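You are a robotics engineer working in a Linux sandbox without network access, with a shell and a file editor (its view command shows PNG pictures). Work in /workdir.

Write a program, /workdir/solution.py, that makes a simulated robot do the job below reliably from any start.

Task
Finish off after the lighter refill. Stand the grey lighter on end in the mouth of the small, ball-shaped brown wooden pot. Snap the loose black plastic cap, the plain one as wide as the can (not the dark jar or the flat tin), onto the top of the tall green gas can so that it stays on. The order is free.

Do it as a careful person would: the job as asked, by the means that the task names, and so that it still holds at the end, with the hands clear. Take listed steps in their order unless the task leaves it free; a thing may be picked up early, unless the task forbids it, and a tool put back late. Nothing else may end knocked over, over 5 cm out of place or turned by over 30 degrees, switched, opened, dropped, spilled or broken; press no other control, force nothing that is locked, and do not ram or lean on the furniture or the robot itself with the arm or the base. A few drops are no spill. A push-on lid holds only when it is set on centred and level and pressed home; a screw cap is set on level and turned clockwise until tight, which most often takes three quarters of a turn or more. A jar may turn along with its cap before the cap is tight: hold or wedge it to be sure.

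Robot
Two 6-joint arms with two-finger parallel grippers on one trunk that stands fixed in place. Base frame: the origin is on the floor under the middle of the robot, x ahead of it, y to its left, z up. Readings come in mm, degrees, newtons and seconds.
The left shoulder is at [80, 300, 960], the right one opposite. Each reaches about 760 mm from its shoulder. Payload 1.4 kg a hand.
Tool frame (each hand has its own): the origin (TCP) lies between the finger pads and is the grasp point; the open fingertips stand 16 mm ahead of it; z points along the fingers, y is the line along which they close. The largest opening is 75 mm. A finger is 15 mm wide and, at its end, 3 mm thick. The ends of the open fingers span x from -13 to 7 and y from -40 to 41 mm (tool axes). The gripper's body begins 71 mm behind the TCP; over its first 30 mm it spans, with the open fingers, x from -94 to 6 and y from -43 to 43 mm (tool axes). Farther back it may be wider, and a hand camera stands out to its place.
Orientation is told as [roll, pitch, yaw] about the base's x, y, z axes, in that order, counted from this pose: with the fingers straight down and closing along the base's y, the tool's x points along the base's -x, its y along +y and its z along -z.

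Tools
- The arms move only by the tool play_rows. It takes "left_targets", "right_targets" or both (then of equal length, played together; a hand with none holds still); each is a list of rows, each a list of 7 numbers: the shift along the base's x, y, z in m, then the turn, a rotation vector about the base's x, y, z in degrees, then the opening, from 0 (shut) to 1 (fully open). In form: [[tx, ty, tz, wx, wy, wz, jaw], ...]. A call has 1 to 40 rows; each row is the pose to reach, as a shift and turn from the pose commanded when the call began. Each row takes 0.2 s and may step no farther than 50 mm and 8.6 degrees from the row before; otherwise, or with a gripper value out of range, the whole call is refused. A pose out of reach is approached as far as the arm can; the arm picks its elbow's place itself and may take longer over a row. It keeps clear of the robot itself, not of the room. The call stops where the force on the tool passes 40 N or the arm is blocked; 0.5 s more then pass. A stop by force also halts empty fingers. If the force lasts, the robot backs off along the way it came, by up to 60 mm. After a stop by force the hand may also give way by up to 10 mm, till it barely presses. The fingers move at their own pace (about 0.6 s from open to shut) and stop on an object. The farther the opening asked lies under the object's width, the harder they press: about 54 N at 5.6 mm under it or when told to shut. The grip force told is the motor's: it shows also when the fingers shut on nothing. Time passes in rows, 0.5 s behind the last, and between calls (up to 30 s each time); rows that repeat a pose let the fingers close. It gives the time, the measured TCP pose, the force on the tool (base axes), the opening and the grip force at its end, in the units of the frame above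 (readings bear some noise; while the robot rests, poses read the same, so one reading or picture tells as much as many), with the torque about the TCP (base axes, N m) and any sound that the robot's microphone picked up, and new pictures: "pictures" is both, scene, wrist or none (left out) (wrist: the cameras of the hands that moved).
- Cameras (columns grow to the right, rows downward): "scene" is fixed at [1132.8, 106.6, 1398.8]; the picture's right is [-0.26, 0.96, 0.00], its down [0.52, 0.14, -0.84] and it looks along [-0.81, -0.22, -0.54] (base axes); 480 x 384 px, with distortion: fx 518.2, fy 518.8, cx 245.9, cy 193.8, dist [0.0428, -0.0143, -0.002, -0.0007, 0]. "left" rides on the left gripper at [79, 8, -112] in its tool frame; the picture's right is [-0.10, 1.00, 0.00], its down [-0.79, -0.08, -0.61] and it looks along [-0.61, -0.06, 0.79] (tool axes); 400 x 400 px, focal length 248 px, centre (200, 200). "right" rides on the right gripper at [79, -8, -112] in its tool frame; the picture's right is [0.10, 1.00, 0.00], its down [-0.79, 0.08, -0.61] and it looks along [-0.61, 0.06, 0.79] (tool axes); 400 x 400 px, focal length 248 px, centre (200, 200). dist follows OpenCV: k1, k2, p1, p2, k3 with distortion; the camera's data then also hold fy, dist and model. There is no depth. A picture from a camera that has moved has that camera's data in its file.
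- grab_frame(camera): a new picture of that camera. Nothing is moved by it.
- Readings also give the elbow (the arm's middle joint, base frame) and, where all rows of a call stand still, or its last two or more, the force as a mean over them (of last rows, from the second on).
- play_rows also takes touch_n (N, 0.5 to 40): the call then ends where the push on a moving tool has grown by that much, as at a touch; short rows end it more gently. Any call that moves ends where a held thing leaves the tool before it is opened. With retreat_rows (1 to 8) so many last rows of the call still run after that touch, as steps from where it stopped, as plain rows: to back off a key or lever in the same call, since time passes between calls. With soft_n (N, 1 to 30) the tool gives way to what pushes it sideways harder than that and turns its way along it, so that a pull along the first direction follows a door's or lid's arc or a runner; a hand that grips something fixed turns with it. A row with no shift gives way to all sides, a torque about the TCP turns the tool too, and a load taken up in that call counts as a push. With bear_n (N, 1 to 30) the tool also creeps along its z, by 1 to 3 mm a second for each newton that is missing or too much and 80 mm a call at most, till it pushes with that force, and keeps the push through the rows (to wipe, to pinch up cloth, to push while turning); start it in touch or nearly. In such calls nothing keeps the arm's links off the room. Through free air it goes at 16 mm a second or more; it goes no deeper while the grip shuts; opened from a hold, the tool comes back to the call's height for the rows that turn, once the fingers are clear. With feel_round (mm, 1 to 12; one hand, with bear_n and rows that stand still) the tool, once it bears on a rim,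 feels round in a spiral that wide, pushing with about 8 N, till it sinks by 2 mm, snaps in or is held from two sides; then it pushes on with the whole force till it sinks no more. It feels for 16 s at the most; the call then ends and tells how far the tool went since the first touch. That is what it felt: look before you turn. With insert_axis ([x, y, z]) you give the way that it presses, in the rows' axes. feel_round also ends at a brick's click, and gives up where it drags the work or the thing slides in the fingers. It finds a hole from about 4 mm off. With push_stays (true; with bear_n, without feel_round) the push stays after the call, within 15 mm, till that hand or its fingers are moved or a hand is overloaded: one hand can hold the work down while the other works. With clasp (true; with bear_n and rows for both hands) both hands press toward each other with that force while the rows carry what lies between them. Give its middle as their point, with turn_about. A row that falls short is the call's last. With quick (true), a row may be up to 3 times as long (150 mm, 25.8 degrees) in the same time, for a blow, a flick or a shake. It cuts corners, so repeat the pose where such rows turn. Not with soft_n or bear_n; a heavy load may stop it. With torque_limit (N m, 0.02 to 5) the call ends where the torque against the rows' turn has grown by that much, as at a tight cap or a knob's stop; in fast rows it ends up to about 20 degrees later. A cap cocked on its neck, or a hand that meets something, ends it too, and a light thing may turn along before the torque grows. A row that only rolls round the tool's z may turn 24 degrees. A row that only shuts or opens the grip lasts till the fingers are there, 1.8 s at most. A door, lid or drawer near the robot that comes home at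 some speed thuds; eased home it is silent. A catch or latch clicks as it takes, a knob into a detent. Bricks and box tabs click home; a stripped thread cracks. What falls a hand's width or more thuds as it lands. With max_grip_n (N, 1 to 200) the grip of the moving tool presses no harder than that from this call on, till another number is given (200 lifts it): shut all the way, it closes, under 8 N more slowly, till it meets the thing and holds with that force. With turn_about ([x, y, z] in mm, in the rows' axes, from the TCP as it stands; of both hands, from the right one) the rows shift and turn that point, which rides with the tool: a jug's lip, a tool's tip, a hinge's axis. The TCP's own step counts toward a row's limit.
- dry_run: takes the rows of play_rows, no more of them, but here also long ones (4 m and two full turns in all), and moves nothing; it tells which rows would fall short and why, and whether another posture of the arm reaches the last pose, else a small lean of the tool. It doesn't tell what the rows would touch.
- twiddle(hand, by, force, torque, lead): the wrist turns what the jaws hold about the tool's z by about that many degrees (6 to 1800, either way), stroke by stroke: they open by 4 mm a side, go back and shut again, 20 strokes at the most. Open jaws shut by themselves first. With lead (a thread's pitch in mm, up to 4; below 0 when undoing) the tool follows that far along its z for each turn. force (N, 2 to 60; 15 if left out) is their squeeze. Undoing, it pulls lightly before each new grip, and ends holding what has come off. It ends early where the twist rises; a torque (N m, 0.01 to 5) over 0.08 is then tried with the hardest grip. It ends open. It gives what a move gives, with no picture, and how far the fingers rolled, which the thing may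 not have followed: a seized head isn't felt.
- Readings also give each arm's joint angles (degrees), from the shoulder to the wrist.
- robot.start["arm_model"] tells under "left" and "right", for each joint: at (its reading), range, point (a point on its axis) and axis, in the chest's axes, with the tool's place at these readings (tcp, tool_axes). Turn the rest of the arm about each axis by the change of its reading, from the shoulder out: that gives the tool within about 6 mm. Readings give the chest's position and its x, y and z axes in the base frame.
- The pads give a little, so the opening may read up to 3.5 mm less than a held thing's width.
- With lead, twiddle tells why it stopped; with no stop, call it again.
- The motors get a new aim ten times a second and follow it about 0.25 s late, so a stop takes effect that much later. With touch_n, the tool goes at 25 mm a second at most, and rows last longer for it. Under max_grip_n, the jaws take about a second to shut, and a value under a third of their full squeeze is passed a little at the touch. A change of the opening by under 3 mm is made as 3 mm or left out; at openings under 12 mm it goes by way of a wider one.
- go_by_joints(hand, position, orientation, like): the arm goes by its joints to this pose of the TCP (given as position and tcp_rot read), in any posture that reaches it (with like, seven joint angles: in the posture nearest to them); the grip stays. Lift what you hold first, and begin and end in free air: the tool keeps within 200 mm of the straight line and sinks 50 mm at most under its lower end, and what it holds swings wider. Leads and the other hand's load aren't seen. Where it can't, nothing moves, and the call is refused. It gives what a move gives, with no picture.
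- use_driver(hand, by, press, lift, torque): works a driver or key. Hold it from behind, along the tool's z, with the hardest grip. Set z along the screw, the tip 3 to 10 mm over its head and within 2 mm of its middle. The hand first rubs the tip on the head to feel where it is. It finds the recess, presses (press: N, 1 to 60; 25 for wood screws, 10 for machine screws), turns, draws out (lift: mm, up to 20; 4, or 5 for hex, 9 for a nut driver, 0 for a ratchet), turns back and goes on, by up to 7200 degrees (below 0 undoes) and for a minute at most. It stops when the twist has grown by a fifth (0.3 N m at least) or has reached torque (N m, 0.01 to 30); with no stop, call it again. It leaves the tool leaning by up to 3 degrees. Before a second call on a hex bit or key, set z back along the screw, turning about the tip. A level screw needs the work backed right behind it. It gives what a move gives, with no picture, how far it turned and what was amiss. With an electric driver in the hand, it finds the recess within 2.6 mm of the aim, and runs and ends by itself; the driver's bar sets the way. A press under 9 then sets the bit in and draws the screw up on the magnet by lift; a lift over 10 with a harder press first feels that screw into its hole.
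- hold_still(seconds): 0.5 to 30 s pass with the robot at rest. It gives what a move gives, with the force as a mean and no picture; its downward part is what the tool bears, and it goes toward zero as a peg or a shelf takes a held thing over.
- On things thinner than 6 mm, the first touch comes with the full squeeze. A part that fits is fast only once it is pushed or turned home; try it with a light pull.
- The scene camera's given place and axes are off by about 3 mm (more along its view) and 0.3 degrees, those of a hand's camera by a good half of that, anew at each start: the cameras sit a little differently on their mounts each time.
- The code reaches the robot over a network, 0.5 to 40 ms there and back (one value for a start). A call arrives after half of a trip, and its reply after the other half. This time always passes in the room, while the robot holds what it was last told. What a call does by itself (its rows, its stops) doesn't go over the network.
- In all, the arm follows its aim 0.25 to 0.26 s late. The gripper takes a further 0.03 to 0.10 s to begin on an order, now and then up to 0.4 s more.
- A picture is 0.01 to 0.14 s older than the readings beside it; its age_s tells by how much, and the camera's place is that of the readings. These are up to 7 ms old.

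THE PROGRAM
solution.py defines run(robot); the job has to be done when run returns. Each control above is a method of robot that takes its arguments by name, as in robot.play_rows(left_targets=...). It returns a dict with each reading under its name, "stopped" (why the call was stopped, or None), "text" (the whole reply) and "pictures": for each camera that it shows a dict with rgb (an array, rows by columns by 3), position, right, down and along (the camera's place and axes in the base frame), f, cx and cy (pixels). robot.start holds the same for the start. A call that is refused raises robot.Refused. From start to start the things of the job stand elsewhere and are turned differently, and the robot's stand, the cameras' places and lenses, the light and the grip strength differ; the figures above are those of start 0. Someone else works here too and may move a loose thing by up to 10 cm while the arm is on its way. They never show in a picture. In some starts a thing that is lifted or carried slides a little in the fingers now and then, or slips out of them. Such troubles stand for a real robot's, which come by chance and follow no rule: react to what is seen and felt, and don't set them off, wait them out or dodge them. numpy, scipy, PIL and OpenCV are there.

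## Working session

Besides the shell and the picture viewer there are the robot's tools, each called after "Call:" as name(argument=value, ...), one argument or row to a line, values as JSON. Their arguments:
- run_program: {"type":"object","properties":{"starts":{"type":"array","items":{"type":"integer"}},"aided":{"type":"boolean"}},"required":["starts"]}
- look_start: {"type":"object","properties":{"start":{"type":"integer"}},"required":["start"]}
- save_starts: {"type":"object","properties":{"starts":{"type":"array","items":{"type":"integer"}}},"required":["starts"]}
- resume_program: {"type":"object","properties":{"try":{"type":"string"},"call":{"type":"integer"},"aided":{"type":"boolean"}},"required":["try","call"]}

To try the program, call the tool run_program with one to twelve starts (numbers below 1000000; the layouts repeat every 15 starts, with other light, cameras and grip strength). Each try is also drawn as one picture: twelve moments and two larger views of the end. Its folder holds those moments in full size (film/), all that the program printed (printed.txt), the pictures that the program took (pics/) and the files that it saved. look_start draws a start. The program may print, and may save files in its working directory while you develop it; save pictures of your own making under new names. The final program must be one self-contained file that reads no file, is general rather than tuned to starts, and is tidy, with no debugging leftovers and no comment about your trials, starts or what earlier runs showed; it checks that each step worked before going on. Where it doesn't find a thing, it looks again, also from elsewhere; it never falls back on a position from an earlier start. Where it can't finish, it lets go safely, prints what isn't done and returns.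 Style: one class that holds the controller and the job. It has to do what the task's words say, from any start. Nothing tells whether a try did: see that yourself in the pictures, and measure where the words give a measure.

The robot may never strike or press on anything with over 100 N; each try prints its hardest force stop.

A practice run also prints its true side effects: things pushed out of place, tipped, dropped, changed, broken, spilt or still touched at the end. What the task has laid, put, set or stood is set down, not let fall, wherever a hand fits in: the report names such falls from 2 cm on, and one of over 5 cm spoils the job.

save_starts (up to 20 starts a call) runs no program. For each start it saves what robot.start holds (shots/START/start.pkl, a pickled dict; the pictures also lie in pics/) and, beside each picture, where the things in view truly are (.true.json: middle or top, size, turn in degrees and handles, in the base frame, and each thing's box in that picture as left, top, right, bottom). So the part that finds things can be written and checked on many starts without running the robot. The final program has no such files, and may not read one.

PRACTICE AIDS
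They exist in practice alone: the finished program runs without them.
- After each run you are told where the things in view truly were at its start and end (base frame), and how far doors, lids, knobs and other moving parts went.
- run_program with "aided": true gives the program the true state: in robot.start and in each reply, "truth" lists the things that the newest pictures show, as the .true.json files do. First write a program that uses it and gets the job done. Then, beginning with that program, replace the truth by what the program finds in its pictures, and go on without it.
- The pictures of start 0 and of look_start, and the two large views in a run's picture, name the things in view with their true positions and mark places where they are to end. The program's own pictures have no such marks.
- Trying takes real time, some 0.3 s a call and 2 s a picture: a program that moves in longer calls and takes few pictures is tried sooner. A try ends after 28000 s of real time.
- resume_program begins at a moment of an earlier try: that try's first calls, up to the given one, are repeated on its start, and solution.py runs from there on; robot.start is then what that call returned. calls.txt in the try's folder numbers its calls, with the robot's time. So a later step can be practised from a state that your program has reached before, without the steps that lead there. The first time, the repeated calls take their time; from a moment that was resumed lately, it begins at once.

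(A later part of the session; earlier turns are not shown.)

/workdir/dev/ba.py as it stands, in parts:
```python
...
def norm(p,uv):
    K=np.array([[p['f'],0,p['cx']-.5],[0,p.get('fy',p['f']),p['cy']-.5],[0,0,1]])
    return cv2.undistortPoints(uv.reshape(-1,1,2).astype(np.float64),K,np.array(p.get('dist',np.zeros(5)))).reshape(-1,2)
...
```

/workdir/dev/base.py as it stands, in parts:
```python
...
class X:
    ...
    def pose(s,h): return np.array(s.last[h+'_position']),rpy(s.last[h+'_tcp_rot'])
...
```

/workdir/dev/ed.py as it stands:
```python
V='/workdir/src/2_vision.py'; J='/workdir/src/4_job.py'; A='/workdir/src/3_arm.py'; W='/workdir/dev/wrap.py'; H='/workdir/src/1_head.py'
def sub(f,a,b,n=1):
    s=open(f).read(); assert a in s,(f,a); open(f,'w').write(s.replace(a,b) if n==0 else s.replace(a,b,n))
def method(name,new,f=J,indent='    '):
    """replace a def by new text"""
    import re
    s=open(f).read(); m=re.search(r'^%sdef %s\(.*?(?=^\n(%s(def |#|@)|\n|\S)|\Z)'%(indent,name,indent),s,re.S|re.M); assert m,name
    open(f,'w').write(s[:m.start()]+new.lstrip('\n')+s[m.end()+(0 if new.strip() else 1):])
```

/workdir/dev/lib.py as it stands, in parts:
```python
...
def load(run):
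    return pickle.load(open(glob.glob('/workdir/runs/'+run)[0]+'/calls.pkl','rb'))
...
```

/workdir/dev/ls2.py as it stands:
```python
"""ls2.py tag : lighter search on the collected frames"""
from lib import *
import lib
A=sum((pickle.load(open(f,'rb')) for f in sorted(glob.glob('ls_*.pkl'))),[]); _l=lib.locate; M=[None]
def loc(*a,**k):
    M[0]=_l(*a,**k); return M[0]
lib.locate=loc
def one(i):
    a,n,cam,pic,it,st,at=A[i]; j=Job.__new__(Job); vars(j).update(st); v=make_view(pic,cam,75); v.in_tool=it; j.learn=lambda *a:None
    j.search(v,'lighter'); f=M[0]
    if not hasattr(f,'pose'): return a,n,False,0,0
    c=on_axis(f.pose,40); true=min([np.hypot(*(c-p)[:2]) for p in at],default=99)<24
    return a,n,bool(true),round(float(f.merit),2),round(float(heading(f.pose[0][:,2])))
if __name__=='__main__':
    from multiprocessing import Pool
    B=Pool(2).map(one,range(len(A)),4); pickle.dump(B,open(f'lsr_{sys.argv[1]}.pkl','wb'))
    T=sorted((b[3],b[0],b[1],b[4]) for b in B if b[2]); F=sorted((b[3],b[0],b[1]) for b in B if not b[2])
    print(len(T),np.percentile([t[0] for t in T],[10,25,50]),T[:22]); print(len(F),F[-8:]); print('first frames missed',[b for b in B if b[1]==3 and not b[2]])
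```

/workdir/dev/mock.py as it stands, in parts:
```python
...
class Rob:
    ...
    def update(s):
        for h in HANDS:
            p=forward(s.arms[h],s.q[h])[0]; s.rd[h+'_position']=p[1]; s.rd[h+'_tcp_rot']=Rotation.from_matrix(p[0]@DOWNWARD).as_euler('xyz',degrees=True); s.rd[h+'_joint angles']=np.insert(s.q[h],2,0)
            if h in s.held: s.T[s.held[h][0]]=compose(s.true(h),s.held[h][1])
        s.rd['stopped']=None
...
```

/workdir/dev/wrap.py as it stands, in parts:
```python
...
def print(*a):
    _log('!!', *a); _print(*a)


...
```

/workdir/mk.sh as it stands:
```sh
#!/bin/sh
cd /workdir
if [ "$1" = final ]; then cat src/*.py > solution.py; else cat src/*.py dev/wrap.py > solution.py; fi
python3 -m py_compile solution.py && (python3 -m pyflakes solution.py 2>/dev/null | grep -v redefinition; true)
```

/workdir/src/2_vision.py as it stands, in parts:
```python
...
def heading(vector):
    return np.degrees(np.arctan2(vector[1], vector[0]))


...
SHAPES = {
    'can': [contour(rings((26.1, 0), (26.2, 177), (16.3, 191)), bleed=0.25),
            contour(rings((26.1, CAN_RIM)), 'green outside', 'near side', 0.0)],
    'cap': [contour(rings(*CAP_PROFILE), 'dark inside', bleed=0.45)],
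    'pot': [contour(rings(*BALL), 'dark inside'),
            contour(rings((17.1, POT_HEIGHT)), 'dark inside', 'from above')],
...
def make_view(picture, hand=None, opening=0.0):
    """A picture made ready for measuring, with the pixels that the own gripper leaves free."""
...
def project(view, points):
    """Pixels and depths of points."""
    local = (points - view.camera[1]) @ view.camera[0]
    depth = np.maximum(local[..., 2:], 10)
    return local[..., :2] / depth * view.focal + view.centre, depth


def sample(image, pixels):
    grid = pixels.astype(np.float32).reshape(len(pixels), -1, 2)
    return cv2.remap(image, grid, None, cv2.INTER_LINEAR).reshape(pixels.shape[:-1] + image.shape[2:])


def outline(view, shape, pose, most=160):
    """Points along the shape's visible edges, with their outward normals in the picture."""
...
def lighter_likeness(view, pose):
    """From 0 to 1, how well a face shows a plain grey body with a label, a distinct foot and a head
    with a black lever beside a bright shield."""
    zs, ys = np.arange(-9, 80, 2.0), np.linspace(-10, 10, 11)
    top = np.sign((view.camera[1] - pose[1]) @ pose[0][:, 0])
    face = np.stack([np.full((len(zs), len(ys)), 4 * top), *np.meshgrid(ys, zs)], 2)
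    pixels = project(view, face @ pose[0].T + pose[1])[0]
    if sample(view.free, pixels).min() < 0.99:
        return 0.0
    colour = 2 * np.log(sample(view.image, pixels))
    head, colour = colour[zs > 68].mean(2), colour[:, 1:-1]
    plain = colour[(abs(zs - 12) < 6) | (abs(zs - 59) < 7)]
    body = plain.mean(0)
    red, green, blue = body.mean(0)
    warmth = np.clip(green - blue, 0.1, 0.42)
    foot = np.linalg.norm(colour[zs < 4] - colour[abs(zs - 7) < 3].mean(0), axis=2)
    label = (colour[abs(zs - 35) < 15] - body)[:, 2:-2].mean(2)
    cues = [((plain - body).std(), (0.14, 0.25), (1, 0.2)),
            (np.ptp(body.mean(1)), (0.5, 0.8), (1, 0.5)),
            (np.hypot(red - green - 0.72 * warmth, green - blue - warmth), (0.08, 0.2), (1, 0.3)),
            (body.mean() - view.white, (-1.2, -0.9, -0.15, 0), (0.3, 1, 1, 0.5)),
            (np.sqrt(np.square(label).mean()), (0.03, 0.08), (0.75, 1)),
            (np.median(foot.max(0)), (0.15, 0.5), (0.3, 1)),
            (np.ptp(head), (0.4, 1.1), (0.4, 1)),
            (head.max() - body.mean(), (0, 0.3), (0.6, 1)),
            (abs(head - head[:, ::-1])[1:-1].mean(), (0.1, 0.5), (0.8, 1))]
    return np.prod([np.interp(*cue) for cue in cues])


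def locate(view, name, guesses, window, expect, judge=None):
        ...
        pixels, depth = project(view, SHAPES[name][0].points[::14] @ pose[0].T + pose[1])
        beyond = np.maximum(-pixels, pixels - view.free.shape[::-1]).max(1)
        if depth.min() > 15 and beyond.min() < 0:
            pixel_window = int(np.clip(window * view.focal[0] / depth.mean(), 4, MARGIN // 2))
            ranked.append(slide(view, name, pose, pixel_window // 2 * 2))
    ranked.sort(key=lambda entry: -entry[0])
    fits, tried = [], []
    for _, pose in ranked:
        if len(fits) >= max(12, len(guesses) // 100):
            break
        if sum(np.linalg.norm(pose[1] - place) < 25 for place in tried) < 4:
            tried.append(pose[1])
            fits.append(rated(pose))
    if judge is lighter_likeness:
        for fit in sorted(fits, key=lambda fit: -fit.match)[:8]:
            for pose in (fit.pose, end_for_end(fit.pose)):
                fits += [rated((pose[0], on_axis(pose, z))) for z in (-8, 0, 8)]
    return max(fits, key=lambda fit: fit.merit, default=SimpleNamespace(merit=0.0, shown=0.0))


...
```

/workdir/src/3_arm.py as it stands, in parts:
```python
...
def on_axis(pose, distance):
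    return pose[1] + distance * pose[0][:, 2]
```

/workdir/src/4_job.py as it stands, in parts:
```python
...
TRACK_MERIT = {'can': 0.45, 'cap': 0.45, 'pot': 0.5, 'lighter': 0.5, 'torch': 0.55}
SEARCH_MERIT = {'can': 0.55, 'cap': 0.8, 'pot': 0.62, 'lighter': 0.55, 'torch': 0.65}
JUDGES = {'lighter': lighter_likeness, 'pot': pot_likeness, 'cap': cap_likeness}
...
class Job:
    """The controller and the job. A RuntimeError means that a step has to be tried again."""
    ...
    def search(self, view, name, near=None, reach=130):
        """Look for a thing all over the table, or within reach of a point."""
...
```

```bash
cd /workdir/dev; cat > ls7.py <<'E'
from lib import *
D=pickle.load(open('ls6.out','rb'))
OLD=dict(std=((.14,.25),(1,.2)),ptp=((.5,.8),(1,.5)),col=((.08,.2),(1,.3)),lum=((-1.2,-.9,-.15,0),(.3,1,1,.5)),label=((.03,.08),(.75,1)),foot=((.15,.5),(.3,1)),hptp=((.4,1.1),(.4,1)),hmax=((0,.3),(.6,1)),asym=((.1,.5),(.8,1)))
def ev(G,show=8):
    T=[];F=[];M=[]
    for a,n,o in D:
        for c in o: c['m']=c['base']*np.prod([np.interp(c['f'][k],*g) for k,g in G.items()])
        t=[c for c in o if c['d']<24]; f=[c for c in o if c['d']>=24]
        if t and max(c['merit'] for c in t)>.1:
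            b=max(t,key=lambda c:c['m']); T.append((round(b['m'],2),a[4:],n))
            r=[c['m'] for c in t if c['pose'][0][:,2]@b['pose'][0][:,2]<0]
            if r: M.append((round(max(r)/b['m'],2),round(max(r),2),a[4:],n))
        if f: F.append((round(max(c['m'] for c in f),2),a[4:],n))
    p=lambda L:' '.join(str(tuple(x if isinstance(x,(str,int)) else float(x) for x in l)) for l in L)
    print('T',p(sorted(T)[:show])); print('F',p(sorted(F)[::-1][:show])); print('R',p(sorted(M)[::-1][:show])); print()
ev(OLD)
N=dict(OLD,std=((.065,.16),(1,.3)),lum=((-1.1,-.7,-.03,.15),(.4,1,1,.5)),ptp=((.4,.7),(1,.5)))
ev(N)
ev(dict(N,hptp=((.3,.9),(.4,1)),asym=((.1,.5),(.9,1))))
ev(dict(N,hptp=((.3,.9),(.4,1)),asym=((.1,.5),(.9,1)),label=((.03,.08),(.55,1)),std=((.06,.14),(1,.3))))
E
python3 ls7.py
```

```text
T (0.13, 'start7', 57) (0.34, 'start404', 5) (0.37, 'start9', 46) (0.41, 'start9', 48) (0.42, 'start7', 55) (0.42, 'start778817', 3) (0.43, 'start268846', 37) (0.46, 'start268846', 81)
F (0.66, 'start6', 3) (0.56, 'start8008', 57) (0.55, 'start120001', 3) (0.54, 'start556796', 3) (0.54, 'start11', 3) (0.53, 'start999998', 3) (0.53, 'start9', 136) (0.53, 'start8', 3)
R (0.81, 0.77, 'start2', 7) (0.81, 0.66, 'start968125', 3) (0.79, 0.68, 'start778817', 7) (0.77, 0.68, 'start606', 3) (0.76, 0.71, 'start8', 29) (0.76, 0.69, 'start684699', 3) (0.76, 0.68, 'start5005', 3) (0.76, 0.66, 'start505', 3)

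T (0.1, 'start7', 57) (0.31, 'start404', 5) (0.36, 'start778817', 3) (0.37, 'start9', 46) (0.46, 'start7', 61) (0.48, 'start7', 53) (0.54, 'start268846', 81) (0.55, 'start268846', 37)
F (0.5, 'start606', 3) (0.44, 'start4', 60) (0.39, 'start6', 61) (0.39, 'start556796', 3) (0.38, 'start989226', 61) (0.38, 'start6', 3) (0.37, 'start268846', 3) (0.36, 'start404', 65)
R (0.81, 0.77, 'start2', 7) (0.81, 0.66, 'start968125', 3) (0.79, 0.68, 'start778817', 7) (0.77, 0.68, 'start606', 3) (0.76, 0.71, 'start8', 29) (0.76, 0.69, 'start684699', 3) (0.76, 0.68, 'start5005', 3) (0.76, 0.66, 'start505', 3)

T (0.13, 'start7', 57) (0.33, 'start404', 5) (0.4, 'start778817', 3) (0.49, 'start9', 46) (0.59, 'start268846', 37) (0.59, 'start268846', 81) (0.61, 'start7', 61) (0.63, 'start7', 53)
F (0.54, 'start606', 3) (0.49, 'start989226', 61) (0.47, 'start6', 61) (0.45, 'start404', 65) (0.44, 'start606', 54) (0.44, 'start4', 60) (0.43, 'start883387', 3) (0.43, 'start3003', 3)
R (0.89, 0.84, 'start2', 7) (0.88, 0.72, 'start968125', 3) (0.85, 0.73, 'start778817', 7) (0.85, 0.72, 'start4', 3) (0.84, 0.74, 'start606', 3) (0.84, 0.72, 'start2002', 9) (0.83, 0.77, 'start684699', 3) (0.83, 0.74, 'start5005', 3)

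T (0.11, 'start7', 57) (0.31, 'start404', 5) (0.37, 'start778817', 3) (0.47, 'start9', 46) (0.59, 'start268846', 37) (0.59, 'start268846', 81) (0.61, 'start7', 61) (0.63, 'start7', 53)
F (0.46, 'start989226', 61) (0.46, 'start606', 3) (0.45, 'start404', 65) (0.43, 'start6', 61) (0.42, 'start4', 60) (0.41, 'start606', 54) (0.4, 'start6006', 56) (0.39, 'start883387', 3)
R (0.9, 0.83, 'start2', 7) (0.88, 0.72, 'start968125', 3) (0.85, 0.73, 'start778817', 7) (0.85, 0.72, 'start4', 3) (0.84, 0.74, 'start606', 3) (0.84, 0.72, 'start2002', 9) (0.83, 0.77, 'start684699', 3) (0.83, 0.74, 'start5005', 3)
```

```bash
cd /workdir/dev; sed -i '/^ev(OLD)/,$d' ls7.py; cat >> ls7.py <<'E'
N=dict(OLD,std=((.06,.14),(1,.3)),lum=((-1.0,-.6,-.03,.15),(.4,1,1,.5)),ptp=((.4,.7),(1,.5)),label=((.03,.08),(.55,1)),hptp=((.3,.9),(.4,1)))
if __name__=='__main__':
  ev(N)
  ev(dict(N,std=((.055,.125),(1,.3))))
  ev(dict(N,std=((.055,.125),(1,.3)),hmax=((0,.3,.6),(.5,.9,1))))
  # reversed candidates' cues
  R=[];T=[]
  for a,n,o in D:
    t=[c for c in o if c['d']<24]
    if t and max(c['merit'] for c in t)>.45:
        b=max(t,key=lambda c:c['m']); r=[c for c in t if c['pose'][0][:,2]@b['pose'][0][:,2]<0]
        if r: T.append(b); R.append(max(r,key=lambda c:c['m']))
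  for k in T[0]['f']:
    print(f'{k:7}',np.percentile([c['f'][k] for c in T],[0,10,50,90,100]).round(3).tolist(),' | ',np.percentile([c['f'][k] for c in R],[0,10,50,90,100]).round(3).tolist(),' diff ',np.percentile([c['f'][k]-d['f'][k] for c,d in zip(T,R)],[0,10,50,90,100]).round(3).tolist())
E
python3 ls7.py
```

```text
T (0.1, 'start7', 57) (0.29, 'start404', 5) (0.33, 'start778817', 3) (0.42, 'start9', 46) (0.54, 'start268846', 81) (0.55, 'start268846', 37) (0.56, 'start7', 61) (0.58, 'start7', 53)
F (0.43, 'start606', 3) (0.42, 'start989226', 61) (0.42, 'start4', 60) (0.41, 'start404', 65) (0.39, 'start6', 61) (0.37, 'start606', 54) (0.37, 'start6006', 56) (0.37, 'start14', 62)
R (0.82, 0.76, 'start2', 7) (0.81, 0.66, 'start968125', 3) (0.79, 0.68, 'start778817', 7) (0.77, 0.68, 'start606', 3) (0.76, 0.71, 'start8', 29) (0.76, 0.69, 'start684699', 3) (0.76, 0.68, 'start5005', 3) (0.76, 0.66, 'start505', 3)

T (0.09, 'start7', 57) (0.27, 'start404', 5) (0.3, 'start778817', 3) (0.42, 'start9', 46) (0.54, 'start268846', 81) (0.54, 'start9', 44) (0.55, 'start268846', 37) (0.56, 'start7', 61)
F (0.4, 'start989226', 61) (0.4, 'start606', 3) (0.39, 'start404', 65) (0.39, 'start4', 60) (0.35, 'start6006', 56) (0.34, 'start606', 54) (0.34, 'start6', 61) (0.33, 'start14', 62)
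R (0.83, 0.72, 'start2', 7) (0.81, 0.66, 'start968125', 3) (0.79, 0.68, 'start778817', 7) (0.77, 0.68, 'start606', 3) (0.76, 0.71, 'start8', 29) (0.76, 0.69, 'start684699', 3) (0.76, 0.68, 'start5005', 3) (0.76, 0.66, 'start505', 3)

T (0.08, 'start7', 57) (0.23, 'start404', 5) (0.27, 'start778817', 3) (0.38, 'start9', 46) (0.48, 'start268846', 81) (0.49, 'start268846', 37) (0.52, 'start7', 61) (0.52, 'start9', 44)
F (0.37, 'start606', 3) (0.35, 'start989226', 61) (0.35, 'start404', 65) (0.35, 'start4', 60) (0.31, 'start6006', 56) (0.31, 'start6', 61) (0.3, 'start606', 54) (0.29, 'start883387', 3)
R (0.74, 0.64, 'start2', 7) (0.73, 0.59, 'start968125', 3) (0.71, 0.61, 'start778817', 7) (0.69, 0.61, 'start606', 3) (0.68, 0.62, 'start684699', 3) (0.68, 0.6, 'start5005', 3) (0.68, 0.59, 'start505', 3) (0.68, 0.59, 'start2002', 9)

std     [0.028, 0.032, 0.039, 0.053, 0.075]  |  [0.03, 0.033, 0.04, 0.053, 0.074]  diff  [-0.013, -0.006, -0.0, 0.002, 0.007]
ptp     [0.073, 0.119, 0.196, 0.242, 0.384]  |  [0.077, 0.132, 0.211, 0.255, 0.391]  diff  [-0.193, -0.027, -0.017, 0.003, 0.016]
col     [0.0, 0.003, 0.014, 0.043, 0.05]  |  [0.0, 0.004, 0.014, 0.04, 0.051]  diff  [-0.009, -0.002, -0.001, 0.003, 0.004]
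lum     [-0.369, -0.347, -0.326, -0.109, -0.076]  |  [-0.431, -0.343, -0.322, -0.118, -0.082]  diff  [-0.009, -0.008, -0.004, 0.007, 0.102]
label   [0.08, 0.103, 0.125, 0.165, 0.187]  |  [0.077, 0.101, 0.126, 0.168, 0.184]  diff  [-0.012, -0.005, -0.002, 0.014, 0.037]
foot    [0.429, 0.623, 1.208, 1.634, 2.101]  |  [0.321, 0.373, 0.555, 0.821, 1.764]  diff  [-0.436, 0.222, 0.623, 1.023, 1.588]
hptp    [0.714, 1.217, 1.817, 2.436, 2.702]  |  [0.319, 0.421, 1.178, 1.567, 1.829]  diff  [0.056, 0.323, 0.691, 1.086, 1.421]
hmax    [0.244, 0.405, 0.668, 0.737, 0.78]  |  [-0.19, -0.047, 0.24, 0.271, 0.332]  diff  [0.266, 0.341, 0.433, 0.523, 0.693]
asym    [0.103, 0.225, 0.635, 0.786, 0.952]  |  [0.073, 0.1, 0.143, 0.19, 0.316]  diff  [-0.002, 0.107, 0.473, 0.633, 0.735]
chroma  [0.021, 0.024, 0.036, 0.041, 0.057]  |  [0.021, 0.024, 0.036, 0.041, 0.057]  diff  [-0.008, -0.0, -0.0, 0.001, 0.001]
wstd    [0.048, 0.052, 0.062, 0.074, 0.082]  |  [0.049, 0.052, 0.06, 0.074, 0.083]  diff  [-0.003, -0.002, -0.0, 0.001, 0.004]
rim     [0.024, 0.035, 0.04, 0.059, 0.066]  |  [0.024, 0.036, 0.042, 0.061, 0.066]  diff  [-0.023, -0.002, -0.001, 0.001, 0.006]
base    [0.697, 0.778, 0.837, 0.892, 0.942]  |  [0.63, 0.731, 0.798, 0.874, 0.966]  diff  [-0.026, -0.0, 0.037, 0.072, 0.167]
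```

```bash
cd /workdir; cat > /tmp/e.py <<'E'
import sys; sys.path.insert(0,'/workdir/dev')
from ed import *
sub(V,"((plain - body).std(), (0.14, 0.25), (1, 0.2))","((plain - body).std(), (0.055, 0.13), (1, 0.3))")
sub(V,"(np.ptp(body.mean(1)), (0.5, 0.8), (1, 0.5))","(np.ptp(body.mean(1)), (0.4, 0.7), (1, 0.5))")
sub(V,"(-1.2, -0.9, -0.15, 0), (0.3, 1, 1, 0.5))","(-1.1, -0.7, -0.03, 0.15), (0.4, 1, 1, 0.5))")
sub(V,"(0.03, 0.08), (0.75, 1))","(0.03, 0.08), (0.55, 1))")
sub(V,"(np.ptp(head), (0.4, 1.1), (0.4, 1))","(np.ptp(head), (0.3, 0.9), (0.4, 1))")
sub(V,"(0, 0.3), (0.6, 1))","(0, 0.3, 0.6), (0.55, 0.93, 1))")
sub(V,"(0.1, 0.5), (0.8, 1))","(0.1, 0.5), (0.88, 1))")
sub(J,"'pot': 0.62, 'lighter': 0.55","'pot': 0.62, 'lighter': 0.48")
E
python3 /tmp/e.py; ./mk.sh; cd dev; cat > ls8.py <<'E'
from lib import *
import lib
A=pickle.load(open('ls_a.pkl','rb')); S=[];C=[]; _s=lib.slide; _f=lib.fit_outline
def sl(*a):
    r=_s(*a); S.append(r); return r
def fo(v,s,p,*a):
    f=_f(v,s,p,*a); f.start=p; C.append(f); return f
lib.slide=sl; lib.fit_outline=fo
ims=[]
for a,n,cam,pic,it,st,at in A:
    if (a[9:],n) not in (('404',5),('778817',3),('7',57),('268846',43),('9',46)): continue
    S.clear(); C.clear()
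    j=Job.__new__(Job); vars(j).update(st); v=make_view(pic,cam,75); v.in_tool=it; j.learn=lambda *a:None
    j.search(v,'lighter'); S.sort(key=lambda r:-r[0])
    near=lambda p:min(np.hypot(*(on_axis(p,40)-q)[:2]) for q in at)
    print(a,n,len(S),'at',at[0],at[-1])
    print('  slides',[(i,round(float(s),2),round(heading(p[0][:,2])),round(near(p))) for i,(s,p) in enumerate(S[:400]) if near(p)<25 or i<3][:22])
    print('  fits',[(i,round(heading(f.start[0][:,2])),round(heading(f.pose[0][:,2])),round(near(f.pose)),round(float(f.match),2),round(float(f.merit),2)) for i,f in enumerate(C) if near(f.pose)<25][:14])
    b=max([f for f in C if near(f.pose)<25] or C,key=lambda f:f.merit)
    im=cv2.resize(pic['rgb'],None,fx=5,fy=5,interpolation=cv2.INTER_CUBIC)
    for _,p,_ in outline(v,SHAPES['lighter'],b.pose):
        for u in project(v,p)[0]: cv2.circle(im,tuple((u*5+2).round().astype(int)),1,(0,255,0),-1)
    c=(project(v,on_axis(b.pose,40))[0]*5).astype(int); im=np.pad(im,((200,200),(200,200),(0,0))); ims.append(im[c[1]:c[1]+400,c[0]:c[0]+400])
cv2.imwrite('/workdir/v/a.png',np.hstack(ims)[...,::-1])
E
python3 ls8.py
```

```text
027_start404 5 2038 at [481.2  -4.3 767.3] [ 479.3 -276.9  767.3]
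  slides [(0, 0.79, -130, 67), (1, 0.75, -140, 84), (2, 0.69, -10, 297), (33, 0.54, -170, 4), (49, 0.52, 180, 6), (77, 0.5, 180, 21), (79, 0.49, 0, 3), (137, 0.46, -170, 21), (168, 0.45, 0, 12), (190, 0.44, -160, 9), (206, 0.44, 10, 5), (216, 0.43, 180, 23), (232, 0.43, 170, 13), (308, 0.41, 170, 6), (319, 0.4, -160, 21), (333, 0.4, -10, 4), (369, 0.39, -170, 21)]
  fits [(32, -170, -170, 5, 0.5, 0.26)]
033_start7 57 2079 at [476.4  48.7 767.3] [ 481.3 -379.8  767.3]
  slides [(0, 0.67, -120, 9), (1, 0.59, -110, 4), (2, 0.58, 60, 5), (3, 0.58, -120, 18), (4, 0.52, 70, 8), (5, 0.5, -130, 12), (6, 0.48, 80, 10), (8, 0.47, 60, 6), (9, 0.46, -130, 14), (10, 0.45, 50, 2), (15, 0.44, -100, 3), (19, 0.43, 70, 9), (40, 0.4, 80, 16), (45, 0.39, 50, 2), (50, 0.39, -120, 24), (118, 0.34, -140, 17), (131, 0.34, -140, 14), (140, 0.33, 30, 18), (151, 0.33, 80, 21), (153, 0.33, -100, 18), (169, 0.32, -110, 19), (171, 0.32, 40, 2)]
  fits [(0, -120, -116, 12, 0.79, 0.0), (1, -110, -116, 4, 0.73, 0.0), (2, 60, 64, 4, 0.64, 0.0), (3, -120, -116, 19, 0.7, 0.0), (4, 70, 64, 4, 0.64, 0.0), (5, -130, -116, 12, 0.81, 0.0), (6, 80, 77, 1, 0.36, 0.1), (8, 60, 64, 5, 0.88, 0.0), (30, 64, 64, 9, 0.63, 0.0), (31, 64, 64, 5, 0.88, 0.0), (32, 64, 64, 7, 0.57, 0.0), (33, -116, -116, 7, 0.74, 0.0), (34, -116, -116, 11, 0.8, 0.0), (35, -116, -116, 19, 0.71, 0.0)]
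033_start9 46 2368 at [472.8  46.8 767.3] [ 491.5 -247.8  767.3]
  slides [(0, 0.73, 80, 8), (1, 0.71, -100, 12), (2, 0.66, -90, 12), (3, 0.66, 90, 15), (4, 0.64, 80, 17), (5, 0.63, 90, 4), (6, 0.63, 80, 6), (9, 0.61, -90, 12), (10, 0.6, 80, 10), (13, 0.58, 90, 16), (14, 0.56, -100, 12), (15, 0.56, -90, 9), (17, 0.55, -110, 5), (18, 0.55, -100, 6), (26, 0.52, 70, 11), (28, 0.51, 90, 10), (34, 0.49, 70, 6), (52, 0.45, -80, 11), (53, 0.44, -80, 7), (54, 0.44, 100, 15), (56, 0.44, -110, 21), (57, 0.44, -80, 16)]
  fits [(0, 80, 83, 1, 0.66, 0.42), (1, -100, -97, 10, 0.62, 0.1), (2, -90, -97, 10, 0.66, 0.1), (3, 90, 83, 14, 0.67, 0.07), (4, 80, 83, 14, 0.67, 0.07), (5, 90, 83, 1, 0.64, 0.42), (6, 80, 83, 1, 0.62, 0.4), (9, -90, -97, 3, 0.67, 0.13), (10, 80, 83, 1, 0.64, 0.41), (13, 90, 83, 14, 0.67, 0.07), (14, -100, -97, 3, 0.64, 0.12), (15, -90, -97, 10, 0.64, 0.1), (17, -100, -97, 10, 0.64, 0.1), (23, 83, 83, 1, 0.64, 0.42)]
034_start268846 43 2580 at [480.1  45.8 767.3] [ 468.3 -257.4  767.3]
  slides [(0, 0.73, -90, 2), (1, 0.68, 90, 11), (2, 0.65, 90, 3), (3, 0.6, 100, 13), (4, 0.59, 100, 12), (5, 0.57, 100, 8), (7, 0.54, -80, 2), (17, 0.51, 70, 14), (19, 0.51, -20, 24), (21, 0.5, 160, 20), (25, 0.5, 80, 11), (30, 0.49, 80, 11), (37, 0.48, -90, 15), (43, 0.48, 60, 12), (49, 0.47, 180, 2), (51, 0.47, 180, 19), (59, 0.46, -120, 5), (71, 0.45, 60, 8), (73, 0.45, 70, 13), (76, 0.45, -100, 15), (77, 0.45, 90, 17), (79, 0.45, -100, 4)]
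  fits [(0, -90, -89, 0, 0.82, 0.0), (1, 90, 91, 11, 0.82, 0.0), (2, 90, 91, 1, 0.9, 0.0), (3, 100, 104, 12, 0.4, 0.04), (4, 100, 91, 11, 0.82, 0.0), (5, 100, 91, 7, 0.83, 0.0), (7, -80, -89, 0, 0.82, 0.0), (17, 70, 72, 11, 0.48, 0.0), (30, 91, 91, 8, 0.74, 0.0), (31, 91, 91, 1, 0.9, 0.0), (32, 91, 91, 7, 0.82, 0.0), (33, -89, -89, 0, 0.82, 0.0), (34, -89, -89, 12, 0.74, 0.0), (35, -89, -90, 19, 0.57, 0.0)]
034_start778817 3 2127 at [486.6  -1.7 767.3] [ 479.9 -281.5  767.3]
  slides [(0, 0.8, -130, 69), (1, 0.73, -140, 83), (2, 0.7, -140, 100), (28, 0.54, -170, 13), (50, 0.51, 180, 23), (94, 0.48, -170, 17), (119, 0.47, -170, 24), (132, 0.46, 180, 12), (193, 0.44, 170, 12), (200, 0.44, 0, 5), (210, 0.43, -160, 15), (217, 0.43, 0, 5), (245, 0.42, 10, 8), (257, 0.42, 10, 12), (266, 0.42, -10, 6), (279, 0.42, 20, 2), (314, 0.41, -160, 16), (355, 0.4, -70, 23), (374, 0.39, 10, 6)]
  fits [(27, -170, -171, 14, 0.53, 0.31)]
```

View /workdir/v/a.png

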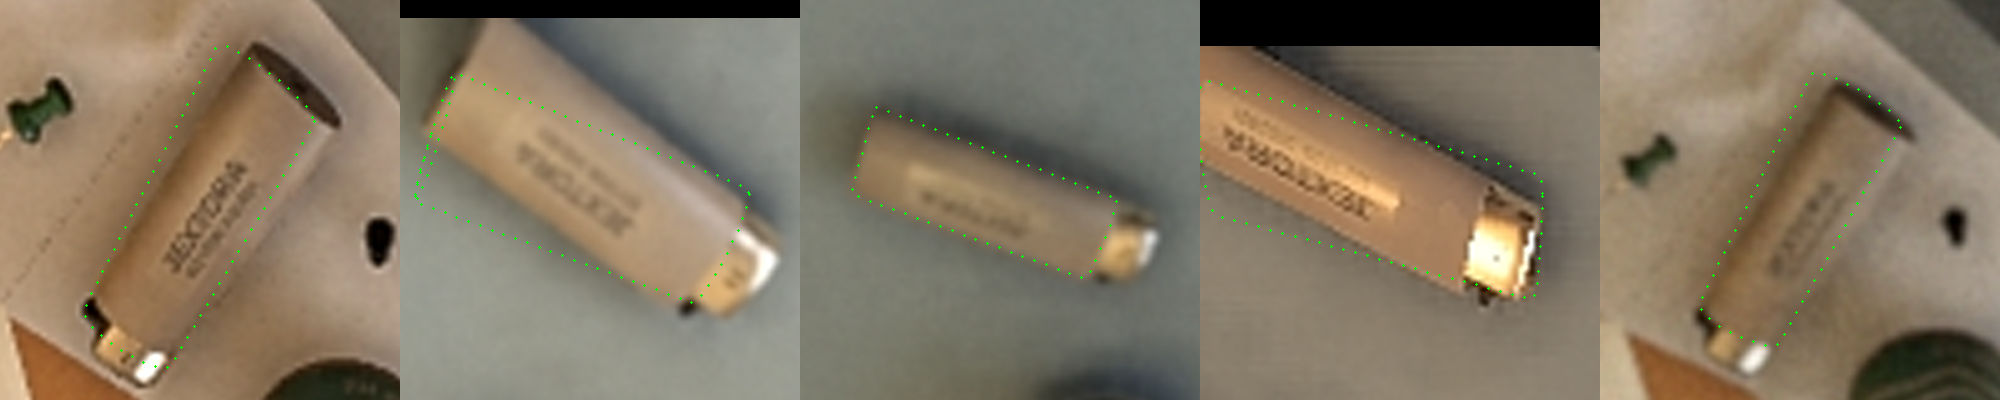

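```bash
cd /workdir/dev; cat > ls9.py <<'E'
"""rank of the first guess that leads to the right fit, first overlooks only"""
from lib import *
import lib
A=[a for a in pickle.load(open('ls_a.pkl','rb')) if a[1]<14]; _s=lib.slide; S=[]
if len(sys.argv)>1: exec(open(sys.argv[1]).read(),vars(lib)); _s=lib.slide
def sl(*a):
    r=_s(*a); S.append(r); return r
lib.slide=sl
class Stop(Exception): pass
def one(i):
    a,n,cam,pic,it,st,at=A[i]; S.clear()
    j=Job.__new__(Job); vars(j).update(st); v=lib.make_view(pic,cam,75); v.in_tool=it; j.learn=lambda *a:None
    _f=lib.fit_outline
    def stop(*a): raise Stop
    lib.fit_outline=stop
    try: j.search(v,'lighter')
    except Stop: pass
    lib.fit_outline=_f
    S.sort(key=lambda r:-r[0]); tried=[]; out=[]
    for s,p in S:
        if sum(np.linalg.norm(p[1]-q)<25 for q in tried)<4:
            tried.append(p[1])
            if np.hypot(*(on_axis(p,40)-at[0])[:2])<25 and abs(heading(p[0][:,2]))<25: out.append((len(tried),round(float(s),2)))
        if len(tried)>250 or out: break
    return a[4:],n,out[0] if out else (999,0),round(float(S[0][0]),2)
if __name__=='__main__':
    from multiprocessing import Pool
    R=[r for r in Pool(2).map(one,range(len(A))) if r[1]==3 or r[2][0]<999]
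    R.sort(key=lambda r:-r[2][0]); print(len(R),[r[2][0] for r in R]); print(R[:10])
E
time OMP_NUM_THREADS=1 python3 ls9.py
```

```text
83 [251, 247, 247, 154, 149, 128, 82, 76, 75, 62, 55, 54, 51, 42, 36, 35, 29, 27, 27, 25, 25, 24, 23, 23, 22, 22, 22, 21, 20, 20, 19, 18, 18, 18, 17, 17, 17, 16, 16, 15, 15, 15, 14, 14, 14, 14, 14, 13, 13, 13, 13, 13, 13, 13, 13, 13, 12, 12, 12, 11, 11, 11, 11, 11, 10, 10, 9, 9, 9, 8, 8, 8, 8, 8, 7, 7, 6, 6, 5, 5, 4, 4, 1]
[('start5', 5, (251, 0.23), 0.57), ('start8', 5, (247, 0.25), 0.59), ('start6006', 5, (247, 0.27), 0.58), ('start11', 5, (154, 0.31), 0.58), ('start778817', 3, (149, 0.44), 0.8), ('start14', 5, (128, 0.46), 0.79), ('start2', 3, (82, 0.49), 0.83), ('start91283', 3, (76, 0.47), 0.81), ('start404', 5, (75, 0.49), 0.79), ('start14', 3, (62, 0.5), 0.77)]
real	1m38.554s
user	3m9.460s
sys	0m2.898s
```

```bash
cd /workdir/dev; cat > /tmp/v1.py <<'E'
_mv=make_view
def make_view(*a,**k):
    v=_mv(*a,**k)
    smooth = cv2.GaussianBlur(v.image, (0, 0), 1.0)
    slope = np.hypot(*(cv2.Sobel(smooth, cv2.CV_32F, *order) / 8 for order in ((1, 0), (0, 1)))).max(2)
    v.tones['grey']=v.tones['grey']*(slope<0.25)
    return v
E
time OMP_NUM_THREADS=1 python3 ls9.py /tmp/v1.py
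cat > /tmp/v2.py <<'E'
_sl0=slide
def slide(view,name,pose,window):
    s,p=_sl0(view,name,pose,window)
    if s>.3:
        zs, ys = np.r_[8:18:3.,53:65:3.], np.linspace(-6, 6, 4)
        top = np.sign((view.camera[1] - p[1]) @ p[0][:, 0])
        face = np.stack([np.full((len(zs), len(ys)), 4 * top), *np.meshgrid(ys, zs)], 2)
        c=2*np.log(sample(view.image,project(view, face @ p[0].T + p[1])[0])+1e-3)
        s*=np.interp((c-c.mean(0)).std(),(.08,.2),(1,.4))
    return s,p
E
time OMP_NUM_THREADS=1 python3 ls9.py /tmp/v2.py
```

```text
87 [245, 245, 241, 240, 237, 222, 199, 177, 132, 120, 119, 115, 111, 93, 74, 62, 57, 55, 54, 53, 52, 51, 51, 50, 45, 44, 43, 43, 39, 37, 37, 36, 36, 35, 33, 33, 32, 31, 30, 30, 29, 27, 27, 27, 26, 26, 26, 26, 25, 25, 25, 25, 25, 24, 24, 24, 24, 24, 24, 23, 22, 22, 22, 21, 21, 21, 20, 20, 20, 19, 19, 19, 19, 18, 18, 18, 17, 16, 16, 16, 15, 15, 14, 14, 14, 13, 11]
[('start202', 5, (245, 0.24), 0.57), ('start834814', 5, (245, 0.23), 0.57), ('start724985', 5, (241, 0.23), 0.61), ('start8', 5, (240, 0.23), 0.59), ('start6', 5, (237, 0.24), 0.61), ('start5', 5, (222, 0.23), 0.57), ('start5', 5, (199, 0.25), 0.55), ('start268846', 5, (177, 0.26), 0.56), ('start404', 9, (132, 0.3), 0.57), ('start0', 5, (120, 0.32), 0.56)]
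84 [236, 236, 227, 220, 218, 211, 156, 152, 105, 51, 45, 44, 37, 37, 36, 33, 31, 25, 25, 24, 19, 18, 18, 18, 17, 17, 16, 16, 16, 15, 15, 15, 15, 15, 15, 15, 14, 14, 14, 14, 14, 14, 13, 13, 13, 13, 13, 13, 12, 12, 12, 12, 12, 11, 11, 11, 11, 11, 11, 11, 11, 11, 11, 10, 10, 10, 10, 10, 9, 9, 9, 9, 9, 8, 8, 7, 7, 7, 7, 7, 7, 6, 5, 4]
[('start5', 5, (236, 0.23), 0.57), ('start834814', 5, (236, 0.24), 0.57), ('start999998', 5, (227, 0.25), 0.54), ('start606', 5, (220, 0.25), 0.56), ('start8', 5, (218, 0.25), 0.54), ('start14', 9, (211, 0.26), 0.54), ('start778817', 9, (156, 0.28), 0.68), ('start2002', 7, (152, 0.29), 0.75), ('start11', 5, (105, 0.3), 0.58), ('start778817', 3, (51, 0.42), 0.8)]
real	1m28.951s
user	2m44.232s
sys	0m2.627s

real	1m18.498s
user	2m29.626s
sys	0m2.102s
```

```bash
cd /workdir; cat > /tmp/e.py <<'E'
import sys; sys.path.insert(0,'/workdir/dev')
from ed import *
sub(V,"max(12, len(guesses) // 100)","max(12, len(guesses) // 30)")
sub(V,"sorted(fits, key=lambda fit: -fit.match)[:8]","sorted(fits, key=lambda fit: -fit.match - 2 * fit.merit)[:8]")
E
python3 /tmp/e.py; ./mk.sh; cd dev; time OMP_NUM_THREADS=1 python3 ls2.py new2
```

```text
98 [0.66 0.77 0.81] [(0.1, '033_start7', 57, 77), (0.43, '033_start9', 46, 83), (0.54, '034_start268846', 37, 91), (0.54, '034_start268846', 81, 93), (0.57, '033_start7', 61, 63), (0.59, '033_start7', 53, 63), (0.59, '033_start9', 44, 83), (0.63, '033_start9', 48, 83), (0.64, '034_start268846', 51, 91), (0.65, '034_start268846', 39, 90), (0.66, '034_start268846', 65, 90), (0.67, '033_start7', 51, 64), (0.67, '033_start9', 50, 84), (0.69, '033_start7', 59, 64), (0.69, '034_start268846', 79, 90), (0.71, '026_start7027', 3, 5), (0.71, '034_start268846', 93, 93), (0.73, '033_start7', 55, 64), (0.73, '034_start654150', 3, 5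), (0.73, '034_start778817', 5, 5), (0.74, '034_start268846', 67, 91), (0.75, '028_start2', 5, 5)]
278 [(0.38, '028_start3', 102), (0.38, '033_start8', 82), (0.39, '025_start8', 56), (0.39, '027_start404', 65), (0.39, '034_start724985', 56), (0.4, '034_start989226', 61), (0.43, '029_start877350', 60), (0.46, '034_start376953', 73)]
first frames missed []
real	6m33.447s
user	12m45.495s
sys	0m6.262s
```

```bash
cd /workdir; sed -i "s/'pot': 0.62, 'lighter': 0.48/'pot': 0.62, 'lighter': 0.5/" src/4_job.py; ./mk.sh; cd dev; time OMP_NUM_THREADS=1 python3 mock.py 15 1; cd ..; rm -rf keep/src_036; cp -r src keep/src_036; python3 -c "
import random; random.seed(77); print([(n,n%15) for n in random.sample(range(10000,999999),30)])"
```

```text
[(847933, 13), (275005, 10), (351737, 2), (216899, 14), (262175, 5), (212511, 6), (872512, 7), (995307, 12), (130651, 1), (316524, 9), (509370, 0), (594995, 5), (651029, 14), (259362, 12), (162537, 12), (592893, 3), (671285, 5), (703235, 5), (534937, 7), (12544, 4), (902462, 2), (303538, 13), (39728, 8), (886006, 1), (531299, 14), (191067, 12), (840932, 2), (862864, 4), (210519, 9), (541958, 8)]
real	0m38.678s
user	1m11.425s
sys	0m0.124s
```

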